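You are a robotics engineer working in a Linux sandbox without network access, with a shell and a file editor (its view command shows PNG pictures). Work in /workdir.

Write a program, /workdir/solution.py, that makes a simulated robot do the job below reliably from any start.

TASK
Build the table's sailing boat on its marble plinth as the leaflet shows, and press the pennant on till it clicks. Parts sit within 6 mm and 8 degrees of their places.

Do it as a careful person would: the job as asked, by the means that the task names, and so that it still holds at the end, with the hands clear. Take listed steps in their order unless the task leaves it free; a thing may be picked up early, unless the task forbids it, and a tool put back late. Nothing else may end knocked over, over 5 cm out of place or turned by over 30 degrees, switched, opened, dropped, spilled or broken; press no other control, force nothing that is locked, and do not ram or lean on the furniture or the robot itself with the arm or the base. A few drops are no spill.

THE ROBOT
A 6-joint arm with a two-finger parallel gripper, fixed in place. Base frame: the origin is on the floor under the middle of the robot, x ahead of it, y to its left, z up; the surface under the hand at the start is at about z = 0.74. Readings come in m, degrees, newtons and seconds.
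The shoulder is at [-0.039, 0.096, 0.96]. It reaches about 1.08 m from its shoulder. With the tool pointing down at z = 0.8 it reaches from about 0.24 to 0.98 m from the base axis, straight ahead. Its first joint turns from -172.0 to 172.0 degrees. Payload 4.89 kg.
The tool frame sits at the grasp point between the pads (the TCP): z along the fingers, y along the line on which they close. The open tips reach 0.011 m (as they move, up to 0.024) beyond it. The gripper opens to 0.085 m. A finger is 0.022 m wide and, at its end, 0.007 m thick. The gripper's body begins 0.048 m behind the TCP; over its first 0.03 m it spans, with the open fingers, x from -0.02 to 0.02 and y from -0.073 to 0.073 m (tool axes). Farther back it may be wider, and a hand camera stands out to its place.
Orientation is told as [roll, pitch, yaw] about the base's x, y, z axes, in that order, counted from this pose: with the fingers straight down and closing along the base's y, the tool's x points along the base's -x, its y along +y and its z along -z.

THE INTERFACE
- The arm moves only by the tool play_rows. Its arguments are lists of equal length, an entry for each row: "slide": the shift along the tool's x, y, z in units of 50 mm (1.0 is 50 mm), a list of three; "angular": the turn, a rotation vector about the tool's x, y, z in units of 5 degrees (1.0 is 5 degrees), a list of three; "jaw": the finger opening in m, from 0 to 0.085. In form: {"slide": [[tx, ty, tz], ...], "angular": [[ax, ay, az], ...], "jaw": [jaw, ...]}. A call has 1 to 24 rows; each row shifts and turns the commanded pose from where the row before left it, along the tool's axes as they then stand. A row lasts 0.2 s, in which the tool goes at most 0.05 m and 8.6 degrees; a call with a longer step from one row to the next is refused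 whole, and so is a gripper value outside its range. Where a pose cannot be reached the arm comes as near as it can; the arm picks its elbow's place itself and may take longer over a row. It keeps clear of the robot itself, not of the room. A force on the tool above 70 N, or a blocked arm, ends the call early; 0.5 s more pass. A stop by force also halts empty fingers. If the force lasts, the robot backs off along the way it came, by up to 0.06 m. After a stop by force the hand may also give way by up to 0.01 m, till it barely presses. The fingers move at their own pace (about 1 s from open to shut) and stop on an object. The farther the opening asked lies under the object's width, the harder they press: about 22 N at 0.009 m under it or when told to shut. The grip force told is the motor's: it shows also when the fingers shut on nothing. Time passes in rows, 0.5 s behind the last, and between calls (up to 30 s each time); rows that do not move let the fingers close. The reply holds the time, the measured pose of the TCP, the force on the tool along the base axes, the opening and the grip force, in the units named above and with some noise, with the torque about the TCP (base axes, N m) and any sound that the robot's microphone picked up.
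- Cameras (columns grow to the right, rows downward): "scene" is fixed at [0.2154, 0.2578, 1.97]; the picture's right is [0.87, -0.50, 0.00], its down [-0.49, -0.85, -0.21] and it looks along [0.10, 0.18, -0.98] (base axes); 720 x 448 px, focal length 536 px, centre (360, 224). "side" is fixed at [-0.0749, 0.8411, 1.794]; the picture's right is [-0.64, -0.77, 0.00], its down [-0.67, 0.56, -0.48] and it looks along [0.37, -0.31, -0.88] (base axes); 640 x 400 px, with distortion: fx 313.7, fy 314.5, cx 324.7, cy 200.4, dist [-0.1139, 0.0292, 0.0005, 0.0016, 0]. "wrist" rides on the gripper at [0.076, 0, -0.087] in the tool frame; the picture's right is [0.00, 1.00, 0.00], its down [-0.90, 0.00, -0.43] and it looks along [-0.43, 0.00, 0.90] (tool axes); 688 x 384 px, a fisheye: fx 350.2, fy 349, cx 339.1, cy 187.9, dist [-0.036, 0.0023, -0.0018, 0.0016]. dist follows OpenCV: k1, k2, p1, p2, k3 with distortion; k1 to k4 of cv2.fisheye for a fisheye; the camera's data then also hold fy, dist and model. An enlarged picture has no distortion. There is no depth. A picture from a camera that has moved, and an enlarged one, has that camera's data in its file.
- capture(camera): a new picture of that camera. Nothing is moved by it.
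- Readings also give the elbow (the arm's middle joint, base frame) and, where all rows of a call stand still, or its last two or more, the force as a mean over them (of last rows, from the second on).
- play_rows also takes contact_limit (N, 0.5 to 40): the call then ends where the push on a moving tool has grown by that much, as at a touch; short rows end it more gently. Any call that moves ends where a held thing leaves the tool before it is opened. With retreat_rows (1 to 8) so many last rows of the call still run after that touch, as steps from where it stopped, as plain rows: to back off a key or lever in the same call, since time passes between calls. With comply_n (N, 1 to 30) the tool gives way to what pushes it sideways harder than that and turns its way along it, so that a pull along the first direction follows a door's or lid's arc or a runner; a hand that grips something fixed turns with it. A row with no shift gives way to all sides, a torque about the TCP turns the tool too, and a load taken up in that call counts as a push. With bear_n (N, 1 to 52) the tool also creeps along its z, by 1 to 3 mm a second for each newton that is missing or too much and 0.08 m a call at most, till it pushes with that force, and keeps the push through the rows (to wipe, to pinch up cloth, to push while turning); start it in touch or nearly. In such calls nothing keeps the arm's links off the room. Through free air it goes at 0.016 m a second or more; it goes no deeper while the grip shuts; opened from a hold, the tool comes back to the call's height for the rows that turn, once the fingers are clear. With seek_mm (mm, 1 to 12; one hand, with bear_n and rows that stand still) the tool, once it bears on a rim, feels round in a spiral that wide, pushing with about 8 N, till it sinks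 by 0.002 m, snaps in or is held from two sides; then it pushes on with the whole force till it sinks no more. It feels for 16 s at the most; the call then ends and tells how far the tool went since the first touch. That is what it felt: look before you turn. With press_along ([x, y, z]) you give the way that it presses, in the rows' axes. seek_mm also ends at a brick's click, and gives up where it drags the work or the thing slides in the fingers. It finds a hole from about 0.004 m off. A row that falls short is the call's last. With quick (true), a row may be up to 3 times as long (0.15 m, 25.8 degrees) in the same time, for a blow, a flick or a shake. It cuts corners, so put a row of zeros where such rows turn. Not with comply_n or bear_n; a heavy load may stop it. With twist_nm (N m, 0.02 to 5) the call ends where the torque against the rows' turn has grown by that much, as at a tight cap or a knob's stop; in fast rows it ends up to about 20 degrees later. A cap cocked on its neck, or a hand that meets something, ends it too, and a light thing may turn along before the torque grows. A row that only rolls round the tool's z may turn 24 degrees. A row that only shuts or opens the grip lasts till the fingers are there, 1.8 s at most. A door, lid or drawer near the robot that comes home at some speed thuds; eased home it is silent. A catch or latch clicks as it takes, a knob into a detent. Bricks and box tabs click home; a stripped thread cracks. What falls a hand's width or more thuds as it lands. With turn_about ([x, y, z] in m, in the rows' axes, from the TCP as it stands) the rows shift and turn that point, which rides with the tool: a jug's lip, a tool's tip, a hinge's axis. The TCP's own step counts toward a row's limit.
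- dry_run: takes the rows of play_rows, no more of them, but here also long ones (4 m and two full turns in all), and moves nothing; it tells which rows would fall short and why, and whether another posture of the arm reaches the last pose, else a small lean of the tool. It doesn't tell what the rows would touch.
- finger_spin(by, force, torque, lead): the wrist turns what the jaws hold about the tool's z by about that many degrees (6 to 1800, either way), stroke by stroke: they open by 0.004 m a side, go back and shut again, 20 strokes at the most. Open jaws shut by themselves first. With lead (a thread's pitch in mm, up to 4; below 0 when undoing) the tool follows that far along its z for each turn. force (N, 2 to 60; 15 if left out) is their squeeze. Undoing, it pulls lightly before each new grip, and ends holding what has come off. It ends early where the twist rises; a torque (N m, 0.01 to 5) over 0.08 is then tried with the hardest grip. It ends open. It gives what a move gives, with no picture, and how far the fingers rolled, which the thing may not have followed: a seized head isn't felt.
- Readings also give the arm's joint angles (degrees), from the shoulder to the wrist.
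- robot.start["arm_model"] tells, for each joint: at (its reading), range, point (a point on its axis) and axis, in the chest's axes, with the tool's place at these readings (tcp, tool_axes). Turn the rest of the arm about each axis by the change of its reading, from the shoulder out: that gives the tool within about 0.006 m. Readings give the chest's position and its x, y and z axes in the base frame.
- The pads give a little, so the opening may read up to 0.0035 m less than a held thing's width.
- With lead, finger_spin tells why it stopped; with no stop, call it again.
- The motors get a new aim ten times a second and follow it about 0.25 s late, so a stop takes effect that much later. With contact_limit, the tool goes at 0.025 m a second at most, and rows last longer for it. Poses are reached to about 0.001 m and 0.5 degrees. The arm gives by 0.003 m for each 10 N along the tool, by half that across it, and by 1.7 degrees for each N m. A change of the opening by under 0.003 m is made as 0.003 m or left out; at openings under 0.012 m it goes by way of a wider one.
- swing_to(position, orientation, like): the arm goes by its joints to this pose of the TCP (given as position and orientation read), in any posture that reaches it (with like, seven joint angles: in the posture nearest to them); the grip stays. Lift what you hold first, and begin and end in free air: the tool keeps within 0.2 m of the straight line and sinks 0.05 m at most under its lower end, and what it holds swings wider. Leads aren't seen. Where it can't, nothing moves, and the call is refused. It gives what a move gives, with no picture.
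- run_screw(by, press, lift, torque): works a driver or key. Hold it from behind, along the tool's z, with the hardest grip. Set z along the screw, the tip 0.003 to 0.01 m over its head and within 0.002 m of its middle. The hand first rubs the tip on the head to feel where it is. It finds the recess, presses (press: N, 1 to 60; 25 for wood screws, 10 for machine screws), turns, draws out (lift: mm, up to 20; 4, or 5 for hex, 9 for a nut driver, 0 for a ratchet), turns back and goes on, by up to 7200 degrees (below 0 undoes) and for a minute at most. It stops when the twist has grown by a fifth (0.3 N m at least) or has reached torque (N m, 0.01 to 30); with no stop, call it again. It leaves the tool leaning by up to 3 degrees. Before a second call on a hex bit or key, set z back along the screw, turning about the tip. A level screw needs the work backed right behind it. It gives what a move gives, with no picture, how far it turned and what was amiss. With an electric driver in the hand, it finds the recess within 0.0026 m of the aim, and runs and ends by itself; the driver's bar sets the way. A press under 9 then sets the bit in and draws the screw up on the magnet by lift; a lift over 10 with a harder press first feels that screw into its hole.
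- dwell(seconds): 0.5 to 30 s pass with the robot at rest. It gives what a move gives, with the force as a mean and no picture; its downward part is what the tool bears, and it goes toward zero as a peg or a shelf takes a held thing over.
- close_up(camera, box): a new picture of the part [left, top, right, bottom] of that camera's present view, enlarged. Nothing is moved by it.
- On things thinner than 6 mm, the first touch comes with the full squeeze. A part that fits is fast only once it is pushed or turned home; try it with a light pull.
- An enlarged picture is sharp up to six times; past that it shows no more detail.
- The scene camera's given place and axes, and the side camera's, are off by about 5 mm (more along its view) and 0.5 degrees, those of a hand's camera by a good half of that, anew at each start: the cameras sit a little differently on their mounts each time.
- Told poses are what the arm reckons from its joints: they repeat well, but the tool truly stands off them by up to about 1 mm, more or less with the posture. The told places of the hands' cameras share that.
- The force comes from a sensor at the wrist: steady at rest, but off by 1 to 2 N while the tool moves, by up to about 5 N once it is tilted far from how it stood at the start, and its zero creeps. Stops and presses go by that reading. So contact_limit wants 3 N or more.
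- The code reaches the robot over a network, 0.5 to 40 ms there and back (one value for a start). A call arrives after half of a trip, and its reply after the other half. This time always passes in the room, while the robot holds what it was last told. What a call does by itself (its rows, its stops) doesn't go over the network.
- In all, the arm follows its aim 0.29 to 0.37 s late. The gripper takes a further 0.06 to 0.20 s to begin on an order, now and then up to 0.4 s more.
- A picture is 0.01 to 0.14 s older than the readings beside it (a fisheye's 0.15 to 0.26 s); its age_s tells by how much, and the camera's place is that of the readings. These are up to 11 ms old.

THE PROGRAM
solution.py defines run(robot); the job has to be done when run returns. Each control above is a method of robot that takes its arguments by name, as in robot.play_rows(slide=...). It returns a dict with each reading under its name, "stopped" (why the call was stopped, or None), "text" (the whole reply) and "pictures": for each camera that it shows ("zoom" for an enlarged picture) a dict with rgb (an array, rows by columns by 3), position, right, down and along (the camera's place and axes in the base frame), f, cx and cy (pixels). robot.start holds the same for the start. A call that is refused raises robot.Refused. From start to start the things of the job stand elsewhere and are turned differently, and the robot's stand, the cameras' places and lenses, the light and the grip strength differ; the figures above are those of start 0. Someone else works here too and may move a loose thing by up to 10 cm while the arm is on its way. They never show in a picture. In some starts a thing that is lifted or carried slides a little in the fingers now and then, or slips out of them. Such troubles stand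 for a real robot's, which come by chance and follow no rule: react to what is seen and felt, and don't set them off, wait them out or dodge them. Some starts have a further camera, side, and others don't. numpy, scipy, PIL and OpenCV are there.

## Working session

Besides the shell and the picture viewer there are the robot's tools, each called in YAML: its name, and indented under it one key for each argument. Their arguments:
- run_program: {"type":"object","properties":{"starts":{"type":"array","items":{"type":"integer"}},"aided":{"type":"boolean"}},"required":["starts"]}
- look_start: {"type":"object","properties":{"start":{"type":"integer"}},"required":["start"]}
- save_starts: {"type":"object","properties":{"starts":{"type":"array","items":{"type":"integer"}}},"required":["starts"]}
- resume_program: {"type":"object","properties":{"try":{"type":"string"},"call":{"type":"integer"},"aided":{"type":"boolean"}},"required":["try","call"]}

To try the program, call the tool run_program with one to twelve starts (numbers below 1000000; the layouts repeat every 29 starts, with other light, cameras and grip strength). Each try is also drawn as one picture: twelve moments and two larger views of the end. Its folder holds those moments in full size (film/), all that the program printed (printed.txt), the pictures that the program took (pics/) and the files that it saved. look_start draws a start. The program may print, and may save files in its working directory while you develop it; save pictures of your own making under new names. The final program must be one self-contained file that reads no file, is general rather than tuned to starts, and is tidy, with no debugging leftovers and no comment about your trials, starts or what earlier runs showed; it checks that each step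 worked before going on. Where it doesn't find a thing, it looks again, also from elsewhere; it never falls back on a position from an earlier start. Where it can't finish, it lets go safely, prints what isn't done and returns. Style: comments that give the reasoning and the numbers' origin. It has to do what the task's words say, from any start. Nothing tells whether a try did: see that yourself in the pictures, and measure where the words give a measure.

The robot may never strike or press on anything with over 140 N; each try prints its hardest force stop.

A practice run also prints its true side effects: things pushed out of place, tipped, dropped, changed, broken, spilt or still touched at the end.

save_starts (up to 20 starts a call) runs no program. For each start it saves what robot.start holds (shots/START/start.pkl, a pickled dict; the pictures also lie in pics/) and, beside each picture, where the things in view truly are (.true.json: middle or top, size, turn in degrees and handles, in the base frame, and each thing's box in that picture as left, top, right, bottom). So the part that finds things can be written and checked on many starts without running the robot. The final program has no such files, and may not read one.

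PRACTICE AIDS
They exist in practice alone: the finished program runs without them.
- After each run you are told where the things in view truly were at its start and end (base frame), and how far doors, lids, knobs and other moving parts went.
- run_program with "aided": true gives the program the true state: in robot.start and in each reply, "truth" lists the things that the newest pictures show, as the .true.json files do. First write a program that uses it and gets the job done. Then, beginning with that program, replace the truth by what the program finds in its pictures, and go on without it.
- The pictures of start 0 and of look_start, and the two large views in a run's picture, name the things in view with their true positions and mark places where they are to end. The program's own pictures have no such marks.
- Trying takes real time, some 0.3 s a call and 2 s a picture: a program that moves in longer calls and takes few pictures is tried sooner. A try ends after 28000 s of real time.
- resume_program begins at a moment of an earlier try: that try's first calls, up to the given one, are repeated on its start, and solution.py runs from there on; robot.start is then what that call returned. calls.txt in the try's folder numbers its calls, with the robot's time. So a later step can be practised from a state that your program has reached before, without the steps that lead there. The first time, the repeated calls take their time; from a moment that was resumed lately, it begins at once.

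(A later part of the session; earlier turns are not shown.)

```bash
cd /workdir; cat src/65_holds.py src/70_eyes.py
```

```text
# --------------------------------------------------------------------------- choosing holds

ALONG, ACROSS = (1, 0, 0), (0, 1, 0)


def round_pinches(middle, axis, angles, width, cost=0.0):
    """Pinches on something round, turned about its axis from the one across the boat."""
    return [(middle, turn(axis, angle)[:3, 1], width, cost + abs(angle) / 150) for angle in angles]


def mast_pinches(z, cost=0.0):
    return round_pinches((0, 0, z), "z", (0, -15, 15, -35, 35), 11, cost)


def neck_pinches(*heights):
    """Pinches on a square tenon, near either of its sides: these reach a sail that lies flat."""
    return [((0, y, z), ALONG, 8, 1) for y in (-2.5, 2.5) for z in heights]


def flag_pinch(yaw):
    """A pinch from the flag's tip to the far side of the pennant's cap."""
    closing = turn("z", yaw)[:3, 0]
    return (0, 0, 11.5) - 16.5 * closing, closing, 48, 1


# Where a part can be pinched: the middle between the pads (mm), the line on which they close,
# the width there (mm), and a cost that puts the firmest pinches first. The dear ones serve to
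# fetch a part out of a tight spot, or to stand it up again if it has fallen.
PINCHES = {
    "hull": [((x, 0, -7), ACROSS, 58, abs(x) / 40) for x in (0, -20, 20)]
    + [((-28, 0, 6), ALONG, 8, 2), ((-10, 0, -23), UP, 46, 1)],
    "cabin": [((x, 0, 12), ACROSS, 36, abs(x + 23) / 60) for x in (-23, -45, 0)]
    + [((-23, 0, 10), ALONG, 78, 1), ((-23, 0, 10), UP, 20, 1)],
    "lifebuoy": [((0, 0, 5.3), turn("z", yaw)[:3, 1], 36, 0) for yaw in range(0, 180, 15)],
    # The wheel rolls off single spokes, so each pad takes two.
    "wheel": round_pinches((-8, 0, 23.5), "x", (-22.5, 22.5, -67.5, 67.5), 32.3, 0.2)
    + [((-1.9, 0, 21), ALONG, 15.8, 0), ((0, 0, -12), ACROSS, 8, 1), ((-4, 0, 9.2), UP, 62.5, 2)]
    + [((1.5, 0, z), ACROSS, 12, 0.5) for z in (6, 22)],
    "rudder": [((-13, 0, 7.3), ALONG, 42, 0.1), ((-13, 0, 7.3), UP, 15.4, 1)]
    + [((x, 0, 7.3), ACROSS, 12, 0) for x in (-13, 0)],
    "mizzen": mast_pinches(102) + mast_pinches(85, 0.1) + neck_pinches(9, 13),
    "jib": [((0, 0, 22), ACROSS, 8, 0), ((-22, 0, 75), ACROSS, 4.2, 1)] + neck_pinches(10, 14),
    "main sail": mast_pinches(157) + mast_pinches(135, 0.1) + neck_pinches(20, 28),
    "pennant": round_pinches((0, 0, 11), "z", (0, -15, 15, -35, 35), 15)
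    + [flag_pinch(-9), flag_pinch(9), ((0, 0, 11), UP, 22, 1)],
}
APPROACH = 0.05       # the hand comes in along its own axis over this distance
SHOVE = 0.05          # how far a part is pushed when no hold reaches it
EXTRA_LEG = 2.0       # the cost of setting a part down and taking it anew


@lru_cache(maxsize=None)
def all_holds(name):
    """Every pinch at every lean and depth: tool poses in the part's frame, widths and costs."""
    tools, widths, costs = [], [], []
    for middle, closing, width, cost in PINCHES[name]:
        for lean, flip in product(range(0, 360, 10), (0, 180)):
            frame = pose(np.array(middle) / 1000) @ tipping(ACROSS, closing)
            frame = frame @ turn("y", lean) @ turn("z", flip)
            for aside, depth in product((0, -4, 4, -7, 7), (2, 4, 7, 11, 15)):
                tools.append(frame @ pose((aside / 1000, 0, depth / 1000 - finger_reach(width / 1000))))
                widths.append(width / 1000)
                costs.append(cost + 1.5 / depth + 1.5 / (11 - abs(aside)))      # far from the pad's edges
    return np.array(tools), np.array(widths), np.array(costs)


def openings(width):
    """The usual opening round a part, and a narrow one. Under 0.012 m the jaws make a detour."""
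    return [min(OPEN, max(width + 2 * side, 0.014)) for side in (0.006, 0.003)]


@lru_cache(maxsize=None)
def fits_in_hand(name, index):
    """Whether both pads and nothing else meet the part, in the hold and on the way into it."""
    tools, widths, _ = all_holds(name)
    back, width = inverse(tools[index]), widths[index]
    points = apply(back, SHAPES[name].cloud)
    if hand_gap(points, width + 0.003) < 0.0009 or any(
            hand_gap(points + (0, 0, way), openings(width)[1]) < 0.002 for way in (0.015, 0.03)):
        return False
    # A pad that lands 1.5 mm off must not press on a sail either: that would jam the tenon.
    x, y, z = apply(back, SHAPES[name].fine_cloud).T
    inside = np.minimum(0.011 - np.abs(x), 0.019 - np.abs(z - finger_reach(width) + 0.019))
    if np.any(np.abs(np.abs(y[inside > -0.0015]) - width / 2 - 0.01) < 0.0095):
        return False
    gripped = y[(inside > 0.0015) & (np.abs(y) < width / 2 + 0.001)]
    return len(gripped) > 0 and np.ptp(gripped) > width - 0.0025


def tenon_in_sight(name, hold, width):
    """The share of the tenon's tip that the hand's camera sees in a hold."""
    tip = box((-4, 4), (-4, 4), (1.5 - TENON,)) / 1000
    bodies = [(SHAPES[name], np.eye(4)), (hand_shape(round(width * 1000)), hold)]
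    return in_sight(apply(hold, CAMERA[:3, 3]), tip, bodies)


class Planner:
    """Finds the hold, and if need be the stops on the way, that bring a part to its seat."""

    def __init__(self, world, name, failed=()):
        self.world, self.name = world, name
        self.tools, self.widths, self.costs = all_holds(name)
        for hold in failed:       # holds like one that has failed are tried last
            alike = np.linalg.norm(self.tools[:, :3] - hold[:3], axis=1) < (0.4, 0.4, 0.4, 0.012)
            self.costs = self.costs + 0.8 * alike.all(1)
        self.room = Room(world.bodies([name]))
        self.rough_costs, self.visits = {}, {}

    def support(self, berth):
        """The height of the flat that the part stands on; a masthead has none."""
        place = self.world.place_of(berth)
        if berth.carrier == "main sail":
            return TABLE
        if self.name in WITH_TENON and berth.entry:
            return place[2, 3]
        return apply(place, SHAPES[self.name].corners)[:, 2].min()

    def tip_height(self, berth, holds, width):
        """How far the fingertips stay above that flat, in one hold or in many."""
        heights = box_heights(self.world.place_of(berth) @ holds, width)
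        return heights[..., :TIP_BOXES].min(-1) - self.support(berth)

    def drop(self, berth):
        """How far short of its seat a part may be let go: once a tenon is well in, it slides on."""
        return 0.008 if self.name in WITH_TENON and berth.entry else 0.0

    def rough(self, berth, drop=0.0):
        """For all holds at a berth: a cost for the lean, and for the fingertips' want of room."""
        if (berth, drop) not in self.rough_costs:
            tools = self.world.place_of(berth) @ self.tools
            lean = np.degrees(np.arccos(np.clip(-tools[:, 2, 2], -1, 1)))
            height = np.zeros(len(tools))
            for width in np.unique(self.widths):
                same = self.widths == width
                height[same] = np.where(box_heights(tools[same], width).min(1) < TABLE - drop, -1,
                                        self.tip_height(berth, self.tools[same], width))
            cost = 0.5 * (lean / 45) ** 2 + (lean > 63) + np.where(
                height > 0.0014, (0.0008 / np.maximum(height, 1e-4)) ** 2, 1.5 - height / 0.005)
            self.rough_costs[berth, drop] = np.where((lean < 82) & (height > 0.0014 - drop), cost, np.inf)
        return self.rough_costs[berth, drop]

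    def visit(self, berth, hold, width):
        """The least gap as the hand comes to a berth and leaves it, and the opening to use there."""
        tool = self.world.place_of(berth) @ hold
        backed = [joints_for(tool @ pose((0, 0, -back))) for back in (0, 0.015, 0.03, APPROACH)]
        raised = [joints_for(shifted(tool, share * (berth.entry + 0.02) * UP)) for share in (0.5, 1)]
        if any(joints is None for joints in backed + raised) or np.ptp([j[5] for j in backed + raised]) > 90:
            return -1.0, None
        support = self.support(berth)

        def least(postures, jaw):
            return min(self.room.gap(joints, jaw, support=support) for joints in postures)

        carried = least(raised, width)
        if carried < 0.001:
            return carried, None
        wide, narrow = openings(width)
        gap = min(carried, least(backed, wide))
        if gap < 0.004:
            other = min(carried, least(backed, narrow))
            if other > gap + 0.001:
                return other, narrow
        return gap, wide

    def tightness(self, berth, index):
        """A cost for the gaps that a hold leaves at a berth."""
        if (berth, index) not in self.visits:
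            gap, _ = self.visit(berth, self.tools[index], self.widths[index])
            self.visits[berth, index] = 0.5 * (0.005 / gap) ** 2 if gap > 0.0018 else np.inf
        return self.visits[berth, index]

    def leg(self, source, target, bound=np.inf):
        """The cheapest hold that serves at both berths, as (cost, index), if it beats the bound."""
        rough = self.costs + self.rough(source) + self.rough(target, self.drop(target))
        best = bound, None
        for index in np.argsort(rough):
            cost = rough[index]
            if cost >= best[0] - 0.1:         # a gain this small is not worth looking for
                break
            if not fits_in_hand(self.name, index):
                continue
            if self.name in WITH_TENON and target.entry:
                cost += 3 * max(0, 0.5 - tenon_in_sight(self.name, self.tools[index], self.widths[index]))
            for berth in (target, source):
                if cost < best[0]:
                    cost += self.tightness(berth, index)
            if cost < best[0]:
                best = cost, index
        return best

    def fallback(self, hold, width):
        """The best berth that a part can be put in with the hold that the hand has on it now."""
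        for berths in (STEPS[self.name], self.holes(), self.table_berths()):
            usable = [berth for berth in berths if self.serves(berth, hold, width)]
            if usable:
                return max(usable, key=lambda berth: -(self.world.place_of(berth) @ hold)[2, 2])
        return None

    def serves(self, berth, hold, width):
        """Whether a hold will do at a berth; a part may fall 2 mm."""
        return (self.tip_height(berth, hold, width) > -0.002 - self.drop(berth)
                and self.visit(berth, hold, width)[0] > 0.001)

    def takes_part(self, berth):
        """Whether the part has room at a berth; the rudder's blade has to hang beside the block."""
        cloud = SHAPES[self.name].cloud
        hanging = apply(berth.offset, cloud[(cloud[:, 2] < -0.002) & (cloud[:, 0] < -0.006)])
        over_block = np.all(np.abs(hanging[:, :2]) < SHAPES[berth.carrier].high[:2] + 0.002, axis=1)
        gaps = self.room.tree.query(apply(self.world.place_of(berth), cloud[cloud[:, 2] > 0.006]))[0]
        return not over_block.any() and gaps.min() > 0.004

    def holes(self):
        """The places on the blocks where the part can be set down for a while."""
        return ([berth for berth in spare_berths(self.name) if self.takes_part(berth)]
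                + (PENNANT_PROPS if self.name == "pennant" else []))

    def table_berths(self):
        """The ways in which the part can be laid down on a free spot."""
        spot = pose(self.world.free_spot(self.name))
        return [Berth(None, spot @ turn("z", yaw) @ rest)
                for rest in RESTS[self.name] for yaw in range(0, 360, 45)]

    def route(self, source):
        """The first leg of the best way from a berth to the seat: (hold's index, berth), or None."""
        best = np.inf, None, None
        reached = {goal: 0.0 for goal in STEPS[self.name]}      # berths, and the cost from each on
        stops = None
        for _ in range(4):
            for berth, onward in sorted(reached.items(), key=lambda item: item[1]):
                cost, index = self.leg(source, berth, best[0] - onward)
                if index is not None:
                    best = cost + onward, index, berth
            if best[0] < min(reached.values()) + EXTRA_LEG + 1.5:
                break
            stops = self.holes() + self.table_berths() if stops is None else stops
            further = {}
            for stop in stops:
                extra = EXTRA_LEG + (0 if stop.carrier else 1)      # a hole holds a part more surely
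                least = best[0] - extra - 0.5
                for berth, onward in reached.items():
                    cost, index = self.leg(stop, berth, least - onward)
                    if index is not None:
                        least = cost + onward
                        further[stop] = least + extra
            reached, stops = further, [stop for stop in stops if stop not in further]
            if not reached:
                break
        return None if best[1] is None else best[1:]

    def shove(self):
        """How to push a loose part toward open table with shut fingers: (tool, shift), or None."""
        place, whole = self.world.places[self.name], Room(self.world.bodies())
        points, middle = apply(place, SHAPES[self.name].cloud), apply(place, SHAPES[self.name].middle)
        support = points[:, 2].min()
        upper = points[points[:, 2] > support + 0.003]
        options = []
        for yaw in range(0, 360, 20):
            way = turn("z", yaw)
            shift = SHOVE * way[:3, 0]
            gaps = [self.room.tree.query(upper + share * shift)[0].min() for share in (0.3, 0.6, 1)]
            if min(gaps) < 0.002 or self.world.on_cloth(middle + shift) < 0.04:
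                continue
            ahead, aside, _ = apply(inverse(way), points - middle).T
            behind = ahead[np.abs(aside) < 0.01].min() - 0.011
            for back, roll, lean, flip in product((0.005, 0.015), (0, -30, 30), (0, -25, 25), (0, 180)):
                tool = (pose(middle) @ way @ pose((behind - back, 0, 0)) @ turn("x", 180 + roll)
                        @ turn("y", lean) @ turn("z", flip) @ pose((0, 0, -finger_reach(0))))
                tool = shifted(tool, (support + 0.003 - box_heights(tool, 0).min()) * UP)
                options.append((back + (abs(roll) + abs(lean)) / 3000 - min(gaps[-1], 0.06), (tool, shift)))

        def blocked(option):
            tool, shift = option
            checks = [(whole, tool @ pose((0, 0, -back))) for back in (0, 0.02, APPROACH)]
            checks += [(self.room, shifted(tool, share * shift)) for share in (0.3, 0.6, 1)]
            free = all((joints := joints_for(one)) is not None
                       and room.gap(joints, 0, support=support) > 0.002 for room, one in checks)
            return 0 if free else np.inf

        return cheapest(options, blocked)


# --------------------------------------------------------------------------- taking pictures

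SKY = TABLE + 0.22            # above the tallest mast in its block
FOLDED = (3, 95, 98, 90)      # joints two to five for a hand drawn in, 0.35 m over the table
WOODEN = [PAINT[paint] for paint in ("wood", "pine", "brass", "orange")]


def some(points, count=40):
    """An even sample of a cloud."""
    return points[::max(1, len(points) // count)]


def cheapest(options, extra):
    """Of (cost, option) pairs, the option that is cheapest with its extra cost; or None.

    The extra costs take long to work out, so they are asked for only while they can matter.
    """
    best = np.inf, None
    for cost, option in sorted(options, key=lambda pair: pair[0]):
        if cost >= best[0]:
            break
        best = min(best, (cost + extra(option), option), key=lambda pair: pair[0])
    return best[1]


def plainly_seen(eye, points, screens, behind):
    """The share of the points that no screen hides, and that have no wood behind them."""
    rays = unit(points - eye)
    free = trace(eye, rays, screens)[0] > np.linalg.norm(points - eye, axis=1) - 0.002
    return float(np.mean(free & ~np.isin(trace(eye, rays, behind)[3], WOODEN)))


class Eyes:
    """Takes pictures, and brings the arm to where a camera sees what is wanted."""

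    def __init__(self, arm, world):
        self.arm, self.world = arm, world
        self.lenses = arm.robot.start["pictures"]
        self.wrist_fix = np.eye(4)        # how the hand's camera sits off its told pose
        self.scene = Picture(self.lenses["scene"])        # keeps the scene camera's true pose
        self.scene.hidden = arm_mask(self.scene, arm.joints)
        self.table_pixels = None
        self.outline_table(self.scene)

    def outline_table(self, picture):
        self.table_pixels = table_outline(picture)
        self.world.cloth = picture.at_height(self.table_pixels, TABLE)[:, :2].astype(np.float32)

    def from_above(self, data):
        picture = Picture(data, self.arm.tool, self.arm.width).seen_from(self.scene.camera)
        picture.hidden = arm_mask(picture, self.arm.joints)
        return picture

    def overview(self, new_outline=False):
        """A picture of the scene camera, in which all but the table top is masked."""
        self.arm.rest()
        picture = self.from_above(self.arm.robot.capture(camera="scene")["pictures"]["scene"])
        picture.hand += self.arm.carried(self.arm.tool)
        if new_outline:
            self.outline_table(picture)
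        table = cv2.fillConvexPoly(np.zeros(picture.hidden.shape, np.uint8), self.table_pixels, 1)
        picture.hidden |= table == 0
        return picture

    def aside_poses(self):
        """Two poses that keep the arm out of the scene camera's way, the nearer one first."""
        moments = cv2.moments(self.world.cloth)
        x, y = np.array([moments["m10"], moments["m01"]]) / moments["m00"] - SHOULDER[:2]
        now = self.arm.joints
        # The hand stands 15 degrees left of the upper arm, so it comes 60 degrees to either side.
        bases = np.clip(np.degrees(np.arctan2(y, x)) + (-80, 45), JOINT_LOW[0] + 1, JOINT_HIGH[0] - 1)
        return [posture([base, *FOLDED, np.clip(now[5], -160, 160)])[0]
                for base in sorted(bases, key=lambda base: abs(base - now[0]))]

    def enlarge(self, camera, pixels, border):
        """The data of an enlarged, square picture round some pixels of a camera's view."""
        size = np.array(self.lenses[camera]["rgb"].shape[1::-1])
        pixels = np.clip(pixels, 0, size)
        half = np.ptp(pixels, axis=0).max() / 2 + border
        half = np.clip(half, size.max() / 12, size.min() / 2 - 1)       # sixfold is the sharpest
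        middle = np.clip((pixels.min(0) + pixels.max(0)) / 2, half + 0.5, size - half - 0.5)
        corners = np.r_[middle - half, middle + half].tolist()
        self.arm.rest()
        return self.arm.robot.close_up(camera=camera, box=corners)["pictures"]["zoom"]

    def close_up(self, points, margin=0.01):
        """An enlarged picture from the hand of the points, as far as its camera sees them."""
        lens = self.lenses["wrist"]
        local = apply(inverse(self.arm.tool @ CAMERA), points)
        off_axis = np.arctan2(np.hypot(local[:, 0], local[:, 1]), local[:, 2])[:, None]
        pixels = unit(local[:, :2]) * lens["f"] * off_axis * (1 + lens["dist"][0] * off_axis ** 2)
        data = self.enlarge("wrist", pixels + (lens["cx"], lens["cy"]),
                            margin * lens["f"] / np.median(local[:, 2]))
        picture = Picture(data, self.arm.tool, self.arm.width)
        return picture.seen_from(picture.mount @ self.wrist_fix)

    def close_up_from_above(self, points):
        picture = self.from_above(self.enlarge("scene", self.scene.project(points), 15))
        picture.play = 0.002      # its pose was found at the table's level, and the arm errs too
        return picture

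    def move(self, options, extra, gap, floor=TABLE):
        """Goes to the cheapest of some (cost, tool pose) pairs that leaves the given gap."""
        arm, room = self.arm, Room(self.world.bodies(), floor)
        jaw, load = arm.width if arm.part else OPEN, arm.load
        reachable = [(cost + 0.5 * travel(arm.joints, joints), (tool, joints))
                     for cost, tool in options if (joints := joints_for(tool)) is not None]
        best = cheapest(reachable, lambda option: extra(*option)
                        if room.gap(option[1], jaw, load) > gap else np.inf)
        if best is None:
            raise Trouble("the arm finds no place to look from")
        arm.go(room, best[0])

    def view(self, points, others, margin=0.01, headings=None, lean=0, floor=TABLE):
        """Goes to where the hand's camera sees the points past the other bodies, and looks.

        The look is to have one of the `headings`, and the hand about the given `lean`; the camera
        looks 25.5 degrees flatter than the hand leans.
        """
        middle = (points.min(0) + points.max(0)) / 2
        # The picture spans 31 degrees to each side, and the fingers reach 0.13 m past the camera.
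        distance = max(0.19, 2.0 * (np.linalg.norm(points - middle, axis=1).max() + margin))
        hand = hand_shape(round((self.arm.width if self.arm.part else OPEN) * 1000))
        options = []
        for yaw, tilt, more in product(range(0, 360, 15), (-15, 0, 15, 30), (0, 0.05, 0.12, 0.2)):
            astray = np.abs((yaw - np.array(headings or yaw) + 180) % 360 - 180).min()
            options.append(((astray + abs(tilt - lean)) / 40 + more / 0.1,
                            pose(middle) @ turn("z", yaw) @ turn("y", 180 - tilt)
                            @ pose(-apply(CAMERA, (0, 0, distance + more)))))

        def hidden(tool, _):
            eye, screens = apply(tool, CAMERA[:3, 3]), [*others, (hand, tool), *self.arm.carried(tool)]
            return (5 - 4 * in_sight(eye, some(points), screens)
                    - plainly_seen(eye, some(points), [], others))

        self.move(options, hidden, 0.028, floor)
        picture = self.close_up(points, margin)
        picture.hand += self.arm.carried(self.arm.tool)
        return picture

    def view_berth(self, hover, mouth, carrier):
        """A picture from beside a berth, of the held part and of the hole or peg it is to meet.

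        Right over the berth the part would hide the hole, and wood does not show before wood.
        """
        arm, bodies = self.arm, self.world.bodies()
        hand, others = hand_shape(round(arm.width * 1000)), self.world.bodies([carrier])
        load = arm.load
        heights = apply(hover, load)[:, 2]
        foot = some(load[heights < heights.min() + 0.02])

        def unclear(tool, _):
            camera = tool @ CAMERA
            local = apply(inverse(camera), mouth)
            framed = np.mean(np.all(np.abs(local[:, :2]) < local[:, 2:] * (0.8, 0.5), axis=1))
            screens = [*others, (hand, tool), *arm.carried(tool)]
            return 0.3 * (2 - plainly_seen(camera[:3, 3], apply(tool, foot), [], bodies)
                          - framed * plainly_seen(camera[:3, 3], some(mouth), screens, others))

        self.move([(up + out, shifted(hover, out * turn("z", yaw)[:3, 0] + up * UP))
                   for up, out, yaw in product((0, 0.02, 0.05, 0.1, 0.16), (0.03, 0.05, 0.08, 0.12),
                                               range(0, 360, 30))], unclear, 0.012)
        return self.close_up(np.vstack([apply(arm.tool, load), mouth]))

    def view_held(self):
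        """Pictures of the held part from both cameras.

        The hand's camera sees a flat part edge on, and cannot tell how far it has slid or swung
        between the pads. So the hand leans aside till the scene camera sees the part's side.
        """
        arm, bodies, eye = self.arm, self.world.bodies(), self.scene.eye
        hand, load = hand_shape(round(arm.width * 1000)), some(arm.load, 80)

        def unclear(tool, joints):
            points = apply(tool, load)
            rays = unit(points - eye)
            middles, radii = arm_cover(joints)
            passes = np.linalg.norm(np.cross(middles - eye, rays[:, None]), axis=2)
            on_cloth = [cv2.pointPolygonTest(self.table_pixels, pixel, True) > 15
                        for pixel in self.scene.project(points).tolist()]
            share = np.mean(np.all(passes > radii, axis=1) & on_cloth)
            return 2 - (1.5 * share * plainly_seen(eye, points, [(hand, tool)], bodies)
                        + 0.5 * plainly_seen(apply(tool, CAMERA[:3, 3]), points, [], bodies))

        options = []
        for x, y, z, yaw, lean in product((-0.2, -0.1, 0, 0.1, 0.2), (-0.2, -0.1, 0, 0.1, 0.2),
                                          (0.16, 0.26), range(0, 360, 30), (-60, -45, 45, 60)):
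            tool = (pose(self.world.places["plinth"][:3, 3] + (x, y, z))
                    @ turn("z", yaw) @ turn("x", 180 + lean))
            options.append((1 - abs(tool[:3, 1] @ unit(tool[:3, 3] - eye)), tool))
        self.move(options, unclear, 0.025)
        points = apply(arm.tool, arm.load)
        return [self.close_up(points), self.close_up_from_above(points)]
```

```bash
cd /workdir; cat src/75_scout.py dev/hooks.py; cat sm.sh lg.sh
```

```text
# --------------------------------------------------------------------------- finding things

PRESENT = 0.15        # a thing scores 0.25 to 0.75 where it is, and under 0.15 elsewhere
LOOSE_PARTS = ("hull", "cabin", "lifebuoy", "rudder", "wheel")
ASLANT = (55, 125, 235, 305)      # headings, from the bow, that show all of a part's lean and height


def yaw_step(shape):
    return 6 if shape.radius > 0.08 else 15


def best_of(fits, enough=np.inf):
    """The best of some fits; the rest is not worked out once one is good enough."""
    best = None
    for one in fits:
        if best is None or one.merit > best.merit + 0.05:       # the earlier ones are likelier
            best = one
        if best.merit > enough:
            break
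    return best


class Scout:
    """Finds the things, and keeps their places in the world up to date."""

    def __init__(self, eyes):
        self.eyes, self.arm, self.world = eyes, eyes.arm, eyes.world

    def company(self, name):
        """A thing's shape with all that rides on it, and the other bodies."""
        return self.world.assembly(name), self.world.bodies(self.world.family(name))

    def candidates(self, picture, name, count=3):
        """The likeliest places of a thing in a wide picture, the best one first."""
        shape, others = self.company(name)
        evidence = Evidence(picture, others, shape.radius, picture.eye[2] - TABLE)
        found = []
        for pixel in evidence.spots(shape, 6):
            # A part that has fallen may lie on top of whatever is known to stand there.
            reach = evidence.picture.trace([pixel], others if name in STEPS else [])[0][0]
            flat = max(TABLE, picture.eye[2] + reach * evidence.picture.rays([pixel])[0, 2])
            x, y, _ = evidence.picture.at_height([pixel], flat + apply(RESTS[name][0], shape.middle)[2])[0]
            found += evidence.search(shape, RESTS[name], np.array([x, y, flat]),
                                     0.6 * shape.radius, yaw_step(shape))
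        if shape.radius < 0.08:
            return leading(found, shape, count, apart=180)
        fits = [fit([picture], shape, place, spreads((10, 10, 0.1), (0.01, 0.01, 5)), others, 0.016)
                for place in leading(found, shape, count)]
        fits.sort(key=lambda one: -one.support - evidence.presence(shape, one.place)[0])
        return [one.place for one in fits]

    def best_fit(self, pictures, evidences, shape, others, found, spread):
        """Fits the leading guesses; returns the best place, or None if none is borne out."""
        best = 0.0, None
        for guess in leading(found, shape, 5):
            place, support, _ = fit(pictures, shape, guess, spread, others,
                                    min(0.012, shape.radius / 6))
            presence = np.mean([evidence.presence(shape, place)[0] for evidence in evidences])
            if support > GOOD_FIT and presence > PRESENT and support + presence > best[0]:
                best = support + presence, place
        return best[1]

    def identify(self, name, guess):
        """Looks at a likely place from close by: does the thing lie there, and how?"""
        shape, others = self.company(name)
        self.world.set(name, guess)
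        points, spot = apply(guess, shape.cloud), apply(guess, shape.middle)
        pictures, evidences = [], []

        def look(*how):
            pictures.append(self.eyes.view(points, others, *how))
            distance = np.linalg.norm(spot - pictures[-1].eye)
            evidences.append(Evidence(pictures[-1], others, shape.radius, distance))

        look(0.03)
        ground = self.world.ground(spot + 0.005 * UP, self.world.family(name))
        found = evidences[0].search(shape, RESTS[name], ground, 0.03, yaw_step(shape))
        place = self.best_fit(pictures, evidences, shape, others, found,
                              spreads((5, 5, 0.3), (1, 1, 8)))
        if place is None and name in STEPS and evidences[0].shows_paint(shape):
            # It may lean on something or lie on it; a second side tells how high it is.
            look(0.04, [heading(pictures[0].camera) - 90 + side for side in (-110, 110)], 15)
            found = search_in_space(evidences, shape, spot + 0.015 * UP, 0.04)
            place = self.best_fit(pictures, evidences, shape, others, found, spreads(6, 15))
        if place is not None:
            self.world.set(name, place)
        return place is not None

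    def wide_pictures(self):
        """Ever new pictures of the table: with the arm on either side, then from the hand."""
        for aside in self.eyes.aside_poses():
            self.arm.go(Room(self.world.bodies()), aside)
            yield self.eyes.overview()
        for x, y in product((0, -0.3, 0.3), (0, -0.2, 0.2)):
            patch = box((x - 0.13, x + 0.13), (y - 0.1, y + 0.1), (0,))
            yield self.eyes.view(apply(self.world.places["plinth"], patch), self.world.bodies(), 0.04)

    def find(self, name, first=()):
        """Looks for a thing in the given pictures, then in new ones, till it is identified."""
        tried = []
        for picture in chain(first, self.wide_pictures()):
            for guess in self.candidates(picture, name):
                spot = apply(guess, SHAPES[name].middle)
                if sum(np.linalg.norm(spot - other) < 0.015 for other in tried) < 2:
                    tried.append(spot)
                    if self.identify(name, guess):
                        return
        raise Hopeless(f"the {name} is nowhere to be seen")

    def refit(self, name, pictures, width=0.004, rises=(0,)):
        """Fits a thing where it is thought to be, and notes its place if the fit is sound."""
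        shape, place, others = SHAPES[name], self.world.places[name], self.world.bodies([name])
        if self.world.berths[name] and name != "hull":        # it can only rock in its hole
            swing = np.degrees(0.002 / min(shape.radius, 0.06))
            spread, frame = spreads((1, 1, 2 if len(rises) > 1 else 1), swing), place
        else:
            tilt = np.degrees(0.001 / shape.radius)
            spread, frame = spreads((2, 2, 0.7), (tilt, tilt, 3)), None
        best = best_of((fit(pictures, shape, shifted(place, rise * UP), spread, others, width, frame)
                        for rise in rises), 0.45)
        if best.sound:
            self.world.set(name, best.place)
        return best

    def measure(self, name, sides=1, width=0.004):
        """Refits a thing in new views. It may sit higher or lower on its peg than was thought."""
        place, others = self.world.places[name], self.world.bodies([name])
        points = apply(place, SHAPES[name].cloud)
        headings, pictures = [heading(place) + yaw for yaw in ASLANT], []
        for _ in range(sides):
            pictures.append(self.eyes.view(points, others, 0.012, headings, 15))
            used = heading(pictures[-1].camera) - 90
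            headings = [one for one in headings if np.cos(np.radians(one - used)) < 0.1]
        rises = (0, 0.005, 0.01, -0.005, 0.016) if self.world.berths[name] else (0,)
        return self.refit(name, pictures, width, rises).sound

    def confirm(self, name):
        """Makes sure how a part stands. All else is aimed from the hull, so it gets two views."""
        if not self.measure(name, 2 if name == "hull" else 1):
            self.relocate(name)

    def relocate(self, name):
        """Finds a thing that a picture did not show as expected: first from two other sides."""
        if self.measure(name, 2, 0.008):
            return
        # It may have been moved together with what it rides on.
        base, stayed = name, self.world.places[name]
        while self.world.berths[base]:
            base = self.world.berths[base].carrier
        if base != name:
            if not self.measure(base, 2, 0.008):
                self.find(base)
            moved = difference(stayed, self.world.places[name])[0] > 0.002
            if moved and self.measure(name, 2, 0.008):
                return
        if not self.identify(name, stayed):
            self.find(name)

    def refresh(self):
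        """Checks in an overview that nothing has been moved, and finds what has."""
        picture = self.eyes.overview()
        evidence = Evidence(picture, [(SHAPES["leaflet"], self.world.places["leaflet"])], 0.02, 1.0)
        loose = [name for name, berth in self.world.berths.items() if not berth and name != "leaflet"]
        for name in loose:
            shape, others = self.company(name)
            place = self.world.places[name]
            score, seen = evidence.presence(shape, place)
            seen *= in_sight(picture.eye, some(apply(place, shape.cloud)), others)
            if seen > 0.7 and score < PRESENT:
                self.find(name, [picture])

    def look_into_block(self, guess):
        """Tells which block stands at a place, and which way round, by the parts that it holds."""
        plain = SHAPES["sail block"]
        others = self.world.bodies(SPARE_X)
        room_taken = apply(guess, box(*zip(plain.low, (*plain.high[:2], SKY - TABLE))))
        outward = min((heading(guess) + yaw for yaw in (90, 270)),
                      key=lambda yaw: -turn("z", yaw)[:2, 0] @ guess[:2, 3])
        picture = self.eyes.view(room_taken, [], 0.02, [outward], 15, SKY)
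        distance = np.linalg.norm(guess[:3, 3] - picture.eye)
        found = Evidence(picture, others, plain.radius, distance).search(
            plain, RESTS["sail block"], guess[:3, 3], 0.04, 6)
        place = fit([picture], plain, leading(found, plain, 1)[0],
                    spreads((8, 8, 0.3), (0.1, 0.1, 5)), others, 0.012).place
        evidence = Evidence(picture, [*others, (plain, place)], 0.05, distance)

        def merit(option):
            return np.mean([evidence.presence(SHAPES[part], option[1] @ berth.offset, 4)[0]
                            for part, berth in STOWED.items() if berth.carrier == option[0]])

        best = max(product(SPARE_X, (place, place @ turn("z", 180))), key=merit)
        if merit(best) < PRESENT:
            raise Trouble("a block is not where the overview showed it")
        return *best, picture

    def calibrate_wrist(self):
        """Finds how the hand's camera sits, and the plinth's exact place, from four sides."""
        shape, others = self.company("plinth")
        place = self.world.places["plinth"]
        points = apply(place, shape.cloud)
        pictures = [self.eyes.view(points, others, 0.015, [heading(place) + yaw], lean)
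                    for yaw, lean in ((60, 15), (120, -15), (240, 15), (300, -15))]
        # The task gives about 3 mm and 0.3 degrees for the camera, and 1 mm for the arm.
        fix, plinth = calibrate(pictures, [(shape, place)], spreads(3, 0.4),
                                spreads((6, 6, 0.5), (0.05, 0.05, 2)))
        if plinth.support < GOOD_FIT:
            raise Trouble("the views of the plinth do not agree")
        self.eyes.wrist_fix = fix
        # The name plate and the thick peg tell the bow from the stern.
        either = [fit(pictures, shape, plinth.place @ turn("z", yaw), spreads(0.2, 0.05), others, 0.001)
                  for yaw in (0, 180)]
        self.world.set("plinth", max(either, key=lambda one: one.support).place)

    def survey(self, aside):
        """Finds everything on the table. The hand stays high till the masts are known."""
        world, eyes = self.world, self.eyes
        self.arm.go(Room(world.bodies(), SKY), aside)
        world.places.clear()
        world.berths.clear()
        overview = eyes.overview(new_outline=True)
        for name in ("leaflet", "plinth", *SPARE_X, "hull"):
            world.set(name, self.candidates(overview, name)[0])
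        rough = dict(world.places)

        blocks = [self.look_into_block(rough[name]) for name in SPARE_X]
        if blocks[0][0] == blocks[1][0]:
            raise Trouble("the two blocks cannot be told apart")
        for block, place, _ in blocks:
            world.set(block, place)
        for part, berth in STOWED.items():
            world.set(part, world.place_of(berth))
        if not self.identify("plinth", rough["plinth"]):
            raise Trouble("the plinth is not where the overview showed it")
        self.calibrate_wrist()
        for block, _, picture in blocks:
            for name in world.family(block):
                self.refit(name, [picture.seen_from(picture.mount @ eyes.wrist_fix)], 0.008)

        # The plinth and the blocks are now known well enough to tell how the scene camera hangs.
        anchors = [(SHAPES[name], world.places[name]) for name in ("plinth", *SPARE_X)]
        overview.mount = shifted(overview.camera, (world.places["plinth"] - rough["plinth"])[:3, 3])
        calibrate([overview], anchors, spreads(15, 0.7))
        eyes.scene.camera = overview.camera
        for name in ("leaflet", *LOOSE_PARTS):
            world.set(name, self.candidates(overview, name)[0])
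        for name in LOOSE_PARTS:
            self.find(name, [overview])




# ---- development hooks (not part of the final program)
import time as _time, pickle as _pickle, traceback as _tb
np.set_printoptions(precision=2, suppress=True, linewidth=200)
_NAMES={'boat hull':'hull','blue cabin':'cabin','red lifebuoy':'lifebuoy','steering wheel':'wheel','boat rudder':'rudder','blue mizzen sail':'mizzen','orange jib sail':'jib','white main sail':'main sail','red pennant':'pennant','marble plinth':'plinth'}
_G={'depth':0,'n':0,'call':0,'t':0.0,'truth':{},'pic':0}
def _log(*a): print(f"[{_G['call']:3d} {_G['t']:5.0f}]"+' '*_G['depth'],*a,flush=True)
def _name(shape): return next((n for n,s in SHAPES.items() if s is shape),'assembly')
def _d(a,b):
    s=as_step(inverse(a)@b); return f"{s[:3]*1000} {np.degrees(s[3:])}"
class _Robot:
    def __init__(s,r): s.r=r; s.start=r.start; s.Refused=r.Refused
    def __getattr__(s,k):
        def f(**kw):
            r=getattr(s.r,k)(**kw); _G['call']+=1; _G['t']=r.get('time',_G['t'])
            if k in('capture','close_up'): _G['pic']+=1
            for t in r.get('truth',[]): _G['truth'][_NAMES.get(t['name'],t['name'])]=t
            if k in('play_rows','dwell'):
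                extra=[l for l in r['text'].split('\n') if not l.startswith(('time','position','orientation','contact_force','wrist_torque','grip_','joint','elbow','chest'))and l.strip()]
                if r['stopped'] or 'contact_limit' in kw or 'bear_n' in kw or any('sound' in l or 'hear' in l or 'click' in l or 'thud' in l for l in extra) or np.abs(r['contact_force']).max()>7:
                    _log('.',len(kw.get('jaw',[])),kw.get('contact_limit',''),np.array(r['position'])*1000,'F',r['contact_force'],'w',r['grip_width'],' '.join(extra)[:150])
            return r
        return f
_fit=fit
def fit(pictures,shape,place,spread,others=(),width=0.004,frame=None):
    R=_fit(pictures,shape,place,spread,others,width,frame); new,q=R[:2]; n=_name(shape)
    t=_G['truth'].get(n); e='' if t is None else f" err {(apply(new,shape.middle)-t['centre'])*1000}"
    _G['n']+=1; _log(f"fit#{_G['n']} {n} q={q:.2f} d={R.doubt:.2f} moved {_d(place,new)}{e}")
    ims=[]
    for p in pictures:
        im=np.ascontiguousarray(p.rgb.astype(np.uint8)); o=Outline(p,shape,new,others).search(.0006)
        ok=(np.abs(o.misfit(new))<np.maximum(.0004,o.scale))&(o.weight>.3) if len(o.points) else []
        for px,g,f in zip(o.pixels,ok,o.faint): cv2.circle(im,tuple(np.round(px*8).astype(int)),8,(0,255,255) if f else (0,0,255) if g else (255,0,255),-1,cv2.LINE_AA,3)
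        ims.append(cv2.resize(im,(im.shape[1]*688//im.shape[0],688)))
    cv2.imwrite(f"f{_G['n']:03d}_{n.replace(' ','')}.jpg",np.hstack(ims)[...,::-1],[1,85])
    return R
_calibrate=calibrate
def calibrate(pictures,bodies,*a):
    r=_calibrate(pictures,bodies,*a); _log('calibrate',_d(np.eye(4),r[0]),'body',_d(bodies[0][1],r[1].place),np.round(r[1][1:],2)); return r
def _wrap(cls,k):
    f=getattr(cls,k)
    def g(s,*a,**kw):
        _log(k,*[x for x in a if isinstance(x,(str,tuple,float))]); _G['depth']+=1; t=_time.process_time()
        try: r=f(s,*a,**kw)
        finally: _G['depth']-=1
        if isinstance(r,(bool,np.bool_,str)): _log(k,'->',r)
        if k=='route' and r:
            h=s.tools[r[0]]; _log('route ->',r[1].carrier,'w',s.widths[r[0]],'tcp',h[:3,3]*1000,'z',h[:3,2],f'{_time.process_time()-t:.1f}s')
        if k in('build','survey') and cls is Builder:
            _pickle.dump((s.world.places,s.world.cloth,s.eyes.wrist_fix,s.eyes.scene.camera,s.eyes.table_pixels,_G['call']),open(f"state_{a[0].replace(' ','') if a else 'survey'}{'_2' if a and a[0] in _G.setdefault('built',[]) else ''}.pkl",'wb'))
            if a: _G['built'].append(a[0])
            if a: _log('DONE',a[0],_d(s.world.place_of(s.world.berths[a[0]]),s.world.places[a[0]]),f'cpu {_time.process_time():.0f} pics',_G['pic'])
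        return r
    setattr(cls,k,g)
for _c,_ks in ((Builder,'pick shove grasp study take_aim lower press_pennant release lay_down build survey'),(Scout,'relocate identify find measure refresh look_into_block calibrate_wrist'),(Planner,'route fallback')):
    for _k in _ks.split():
        if hasattr(_c,_k): _wrap(_c,_k)
_play=Arm.play
def _pl(s,poses,**kw):
    d=difference(s.aim,poses[0])
    if d[0]>.05 or d[1]>8.6: _log('LONG FIRST ROW',d,s.joints,s.aim[:3,3],poses[0][:3,3])
    r=_play(s,poses,**kw); d=difference(s.aim,s.tool)
    if d[0]>.002 or d[1]>1: _log('aim off',np.array(d)*(1000,1),s.joints)
    return r
Arm.play=_pl
_feel=Arm.feel
def _fl(s):
    r=_feel(s)
    if __import__('sys')._getframe(1).f_code.co_name!='rest': _log('feel',r,s.tool[:3,3]*1000,s.width)
    return r
Arm.feel=_fl
_presence=Evidence.presence
def _pres(s,shape,place,reach=1):
    r=_presence(s,shape,place,reach); _G.setdefault('pres',[]).append(f"{_name(shape)[:4]} {r[0]:.2f}/{r[1]:.1f}"); return r
Evidence.presence=_pres
_log0=_log
def _log(*a):
    if _G.get('pres'): _log0('presence',', '.join(_G.pop('pres')))
    _log0(*a)
_run=run
def run(robot):
    if RESUME:
        places,cloth,wf,sc,tp,_G['call']=_pickle.loads(RESUME)
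        def survey(s):
            s.world.cloth,s.eyes.wrist_fix,s.eyes.scene.camera,s.eyes.table_pixels=cloth,wf,sc,tp
            for n in ['leaflet','plinth',*SPARE_X,*STEPS]:
                if n in places: s.world.set(n,places[n])
        Builder.survey=survey
        for c in ('wrist','scene'):
            if c not in robot.start.get('pictures',{}): robot.start.setdefault('pictures',{})[c]=robot.capture(camera=c)['pictures'][c]; _G['call']+=1
    try: _run(_Robot(robot))
    except Exception: _tb.print_exc(file=__import__('sys').stdout)
    _log('end cpu',_time.process_time(),'pics',_G['pic'])
#!/bin/bash
# sm.sh run... : short story of a run
for r in "$@"; do echo "=== $r"; grep -a "Trying again\|Looking again\|Not done\|is built\|-> False\|heard\|relocate\|lay_down\|study$\|shove\|Traceback\|Error\|LONG\|find \|stays" runs/$r/printed.txt | grep -av "^\[ *[0-9]* *[0-9]*\]  find " | sed 's/stopped in row \([0-9]*\): the force on the tool changed.*/TOUCH \1/; s/; the commanded pose.*//' | cut -c1-140 | uniq -c | sed 's/^ *1 //'; done
#!/bin/bash
# lg.sh run from_call to_call [pattern to drop]
awk -v a=$2 -v b=$3 '{ if (match($0,/^\[ *[0-9]+/)) c=substr($0,2,RLENGTH-1)+0; if (c>=a && c<=b) print }' runs/$1/printed.txt | grep -v "mean force:\|aim off" | grep -v "${4:-XXXX}" | sed 's/stopped in row \([0-9]*\): the force on the tool changed.*/TOUCH \1/' | cut -c1-170
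```

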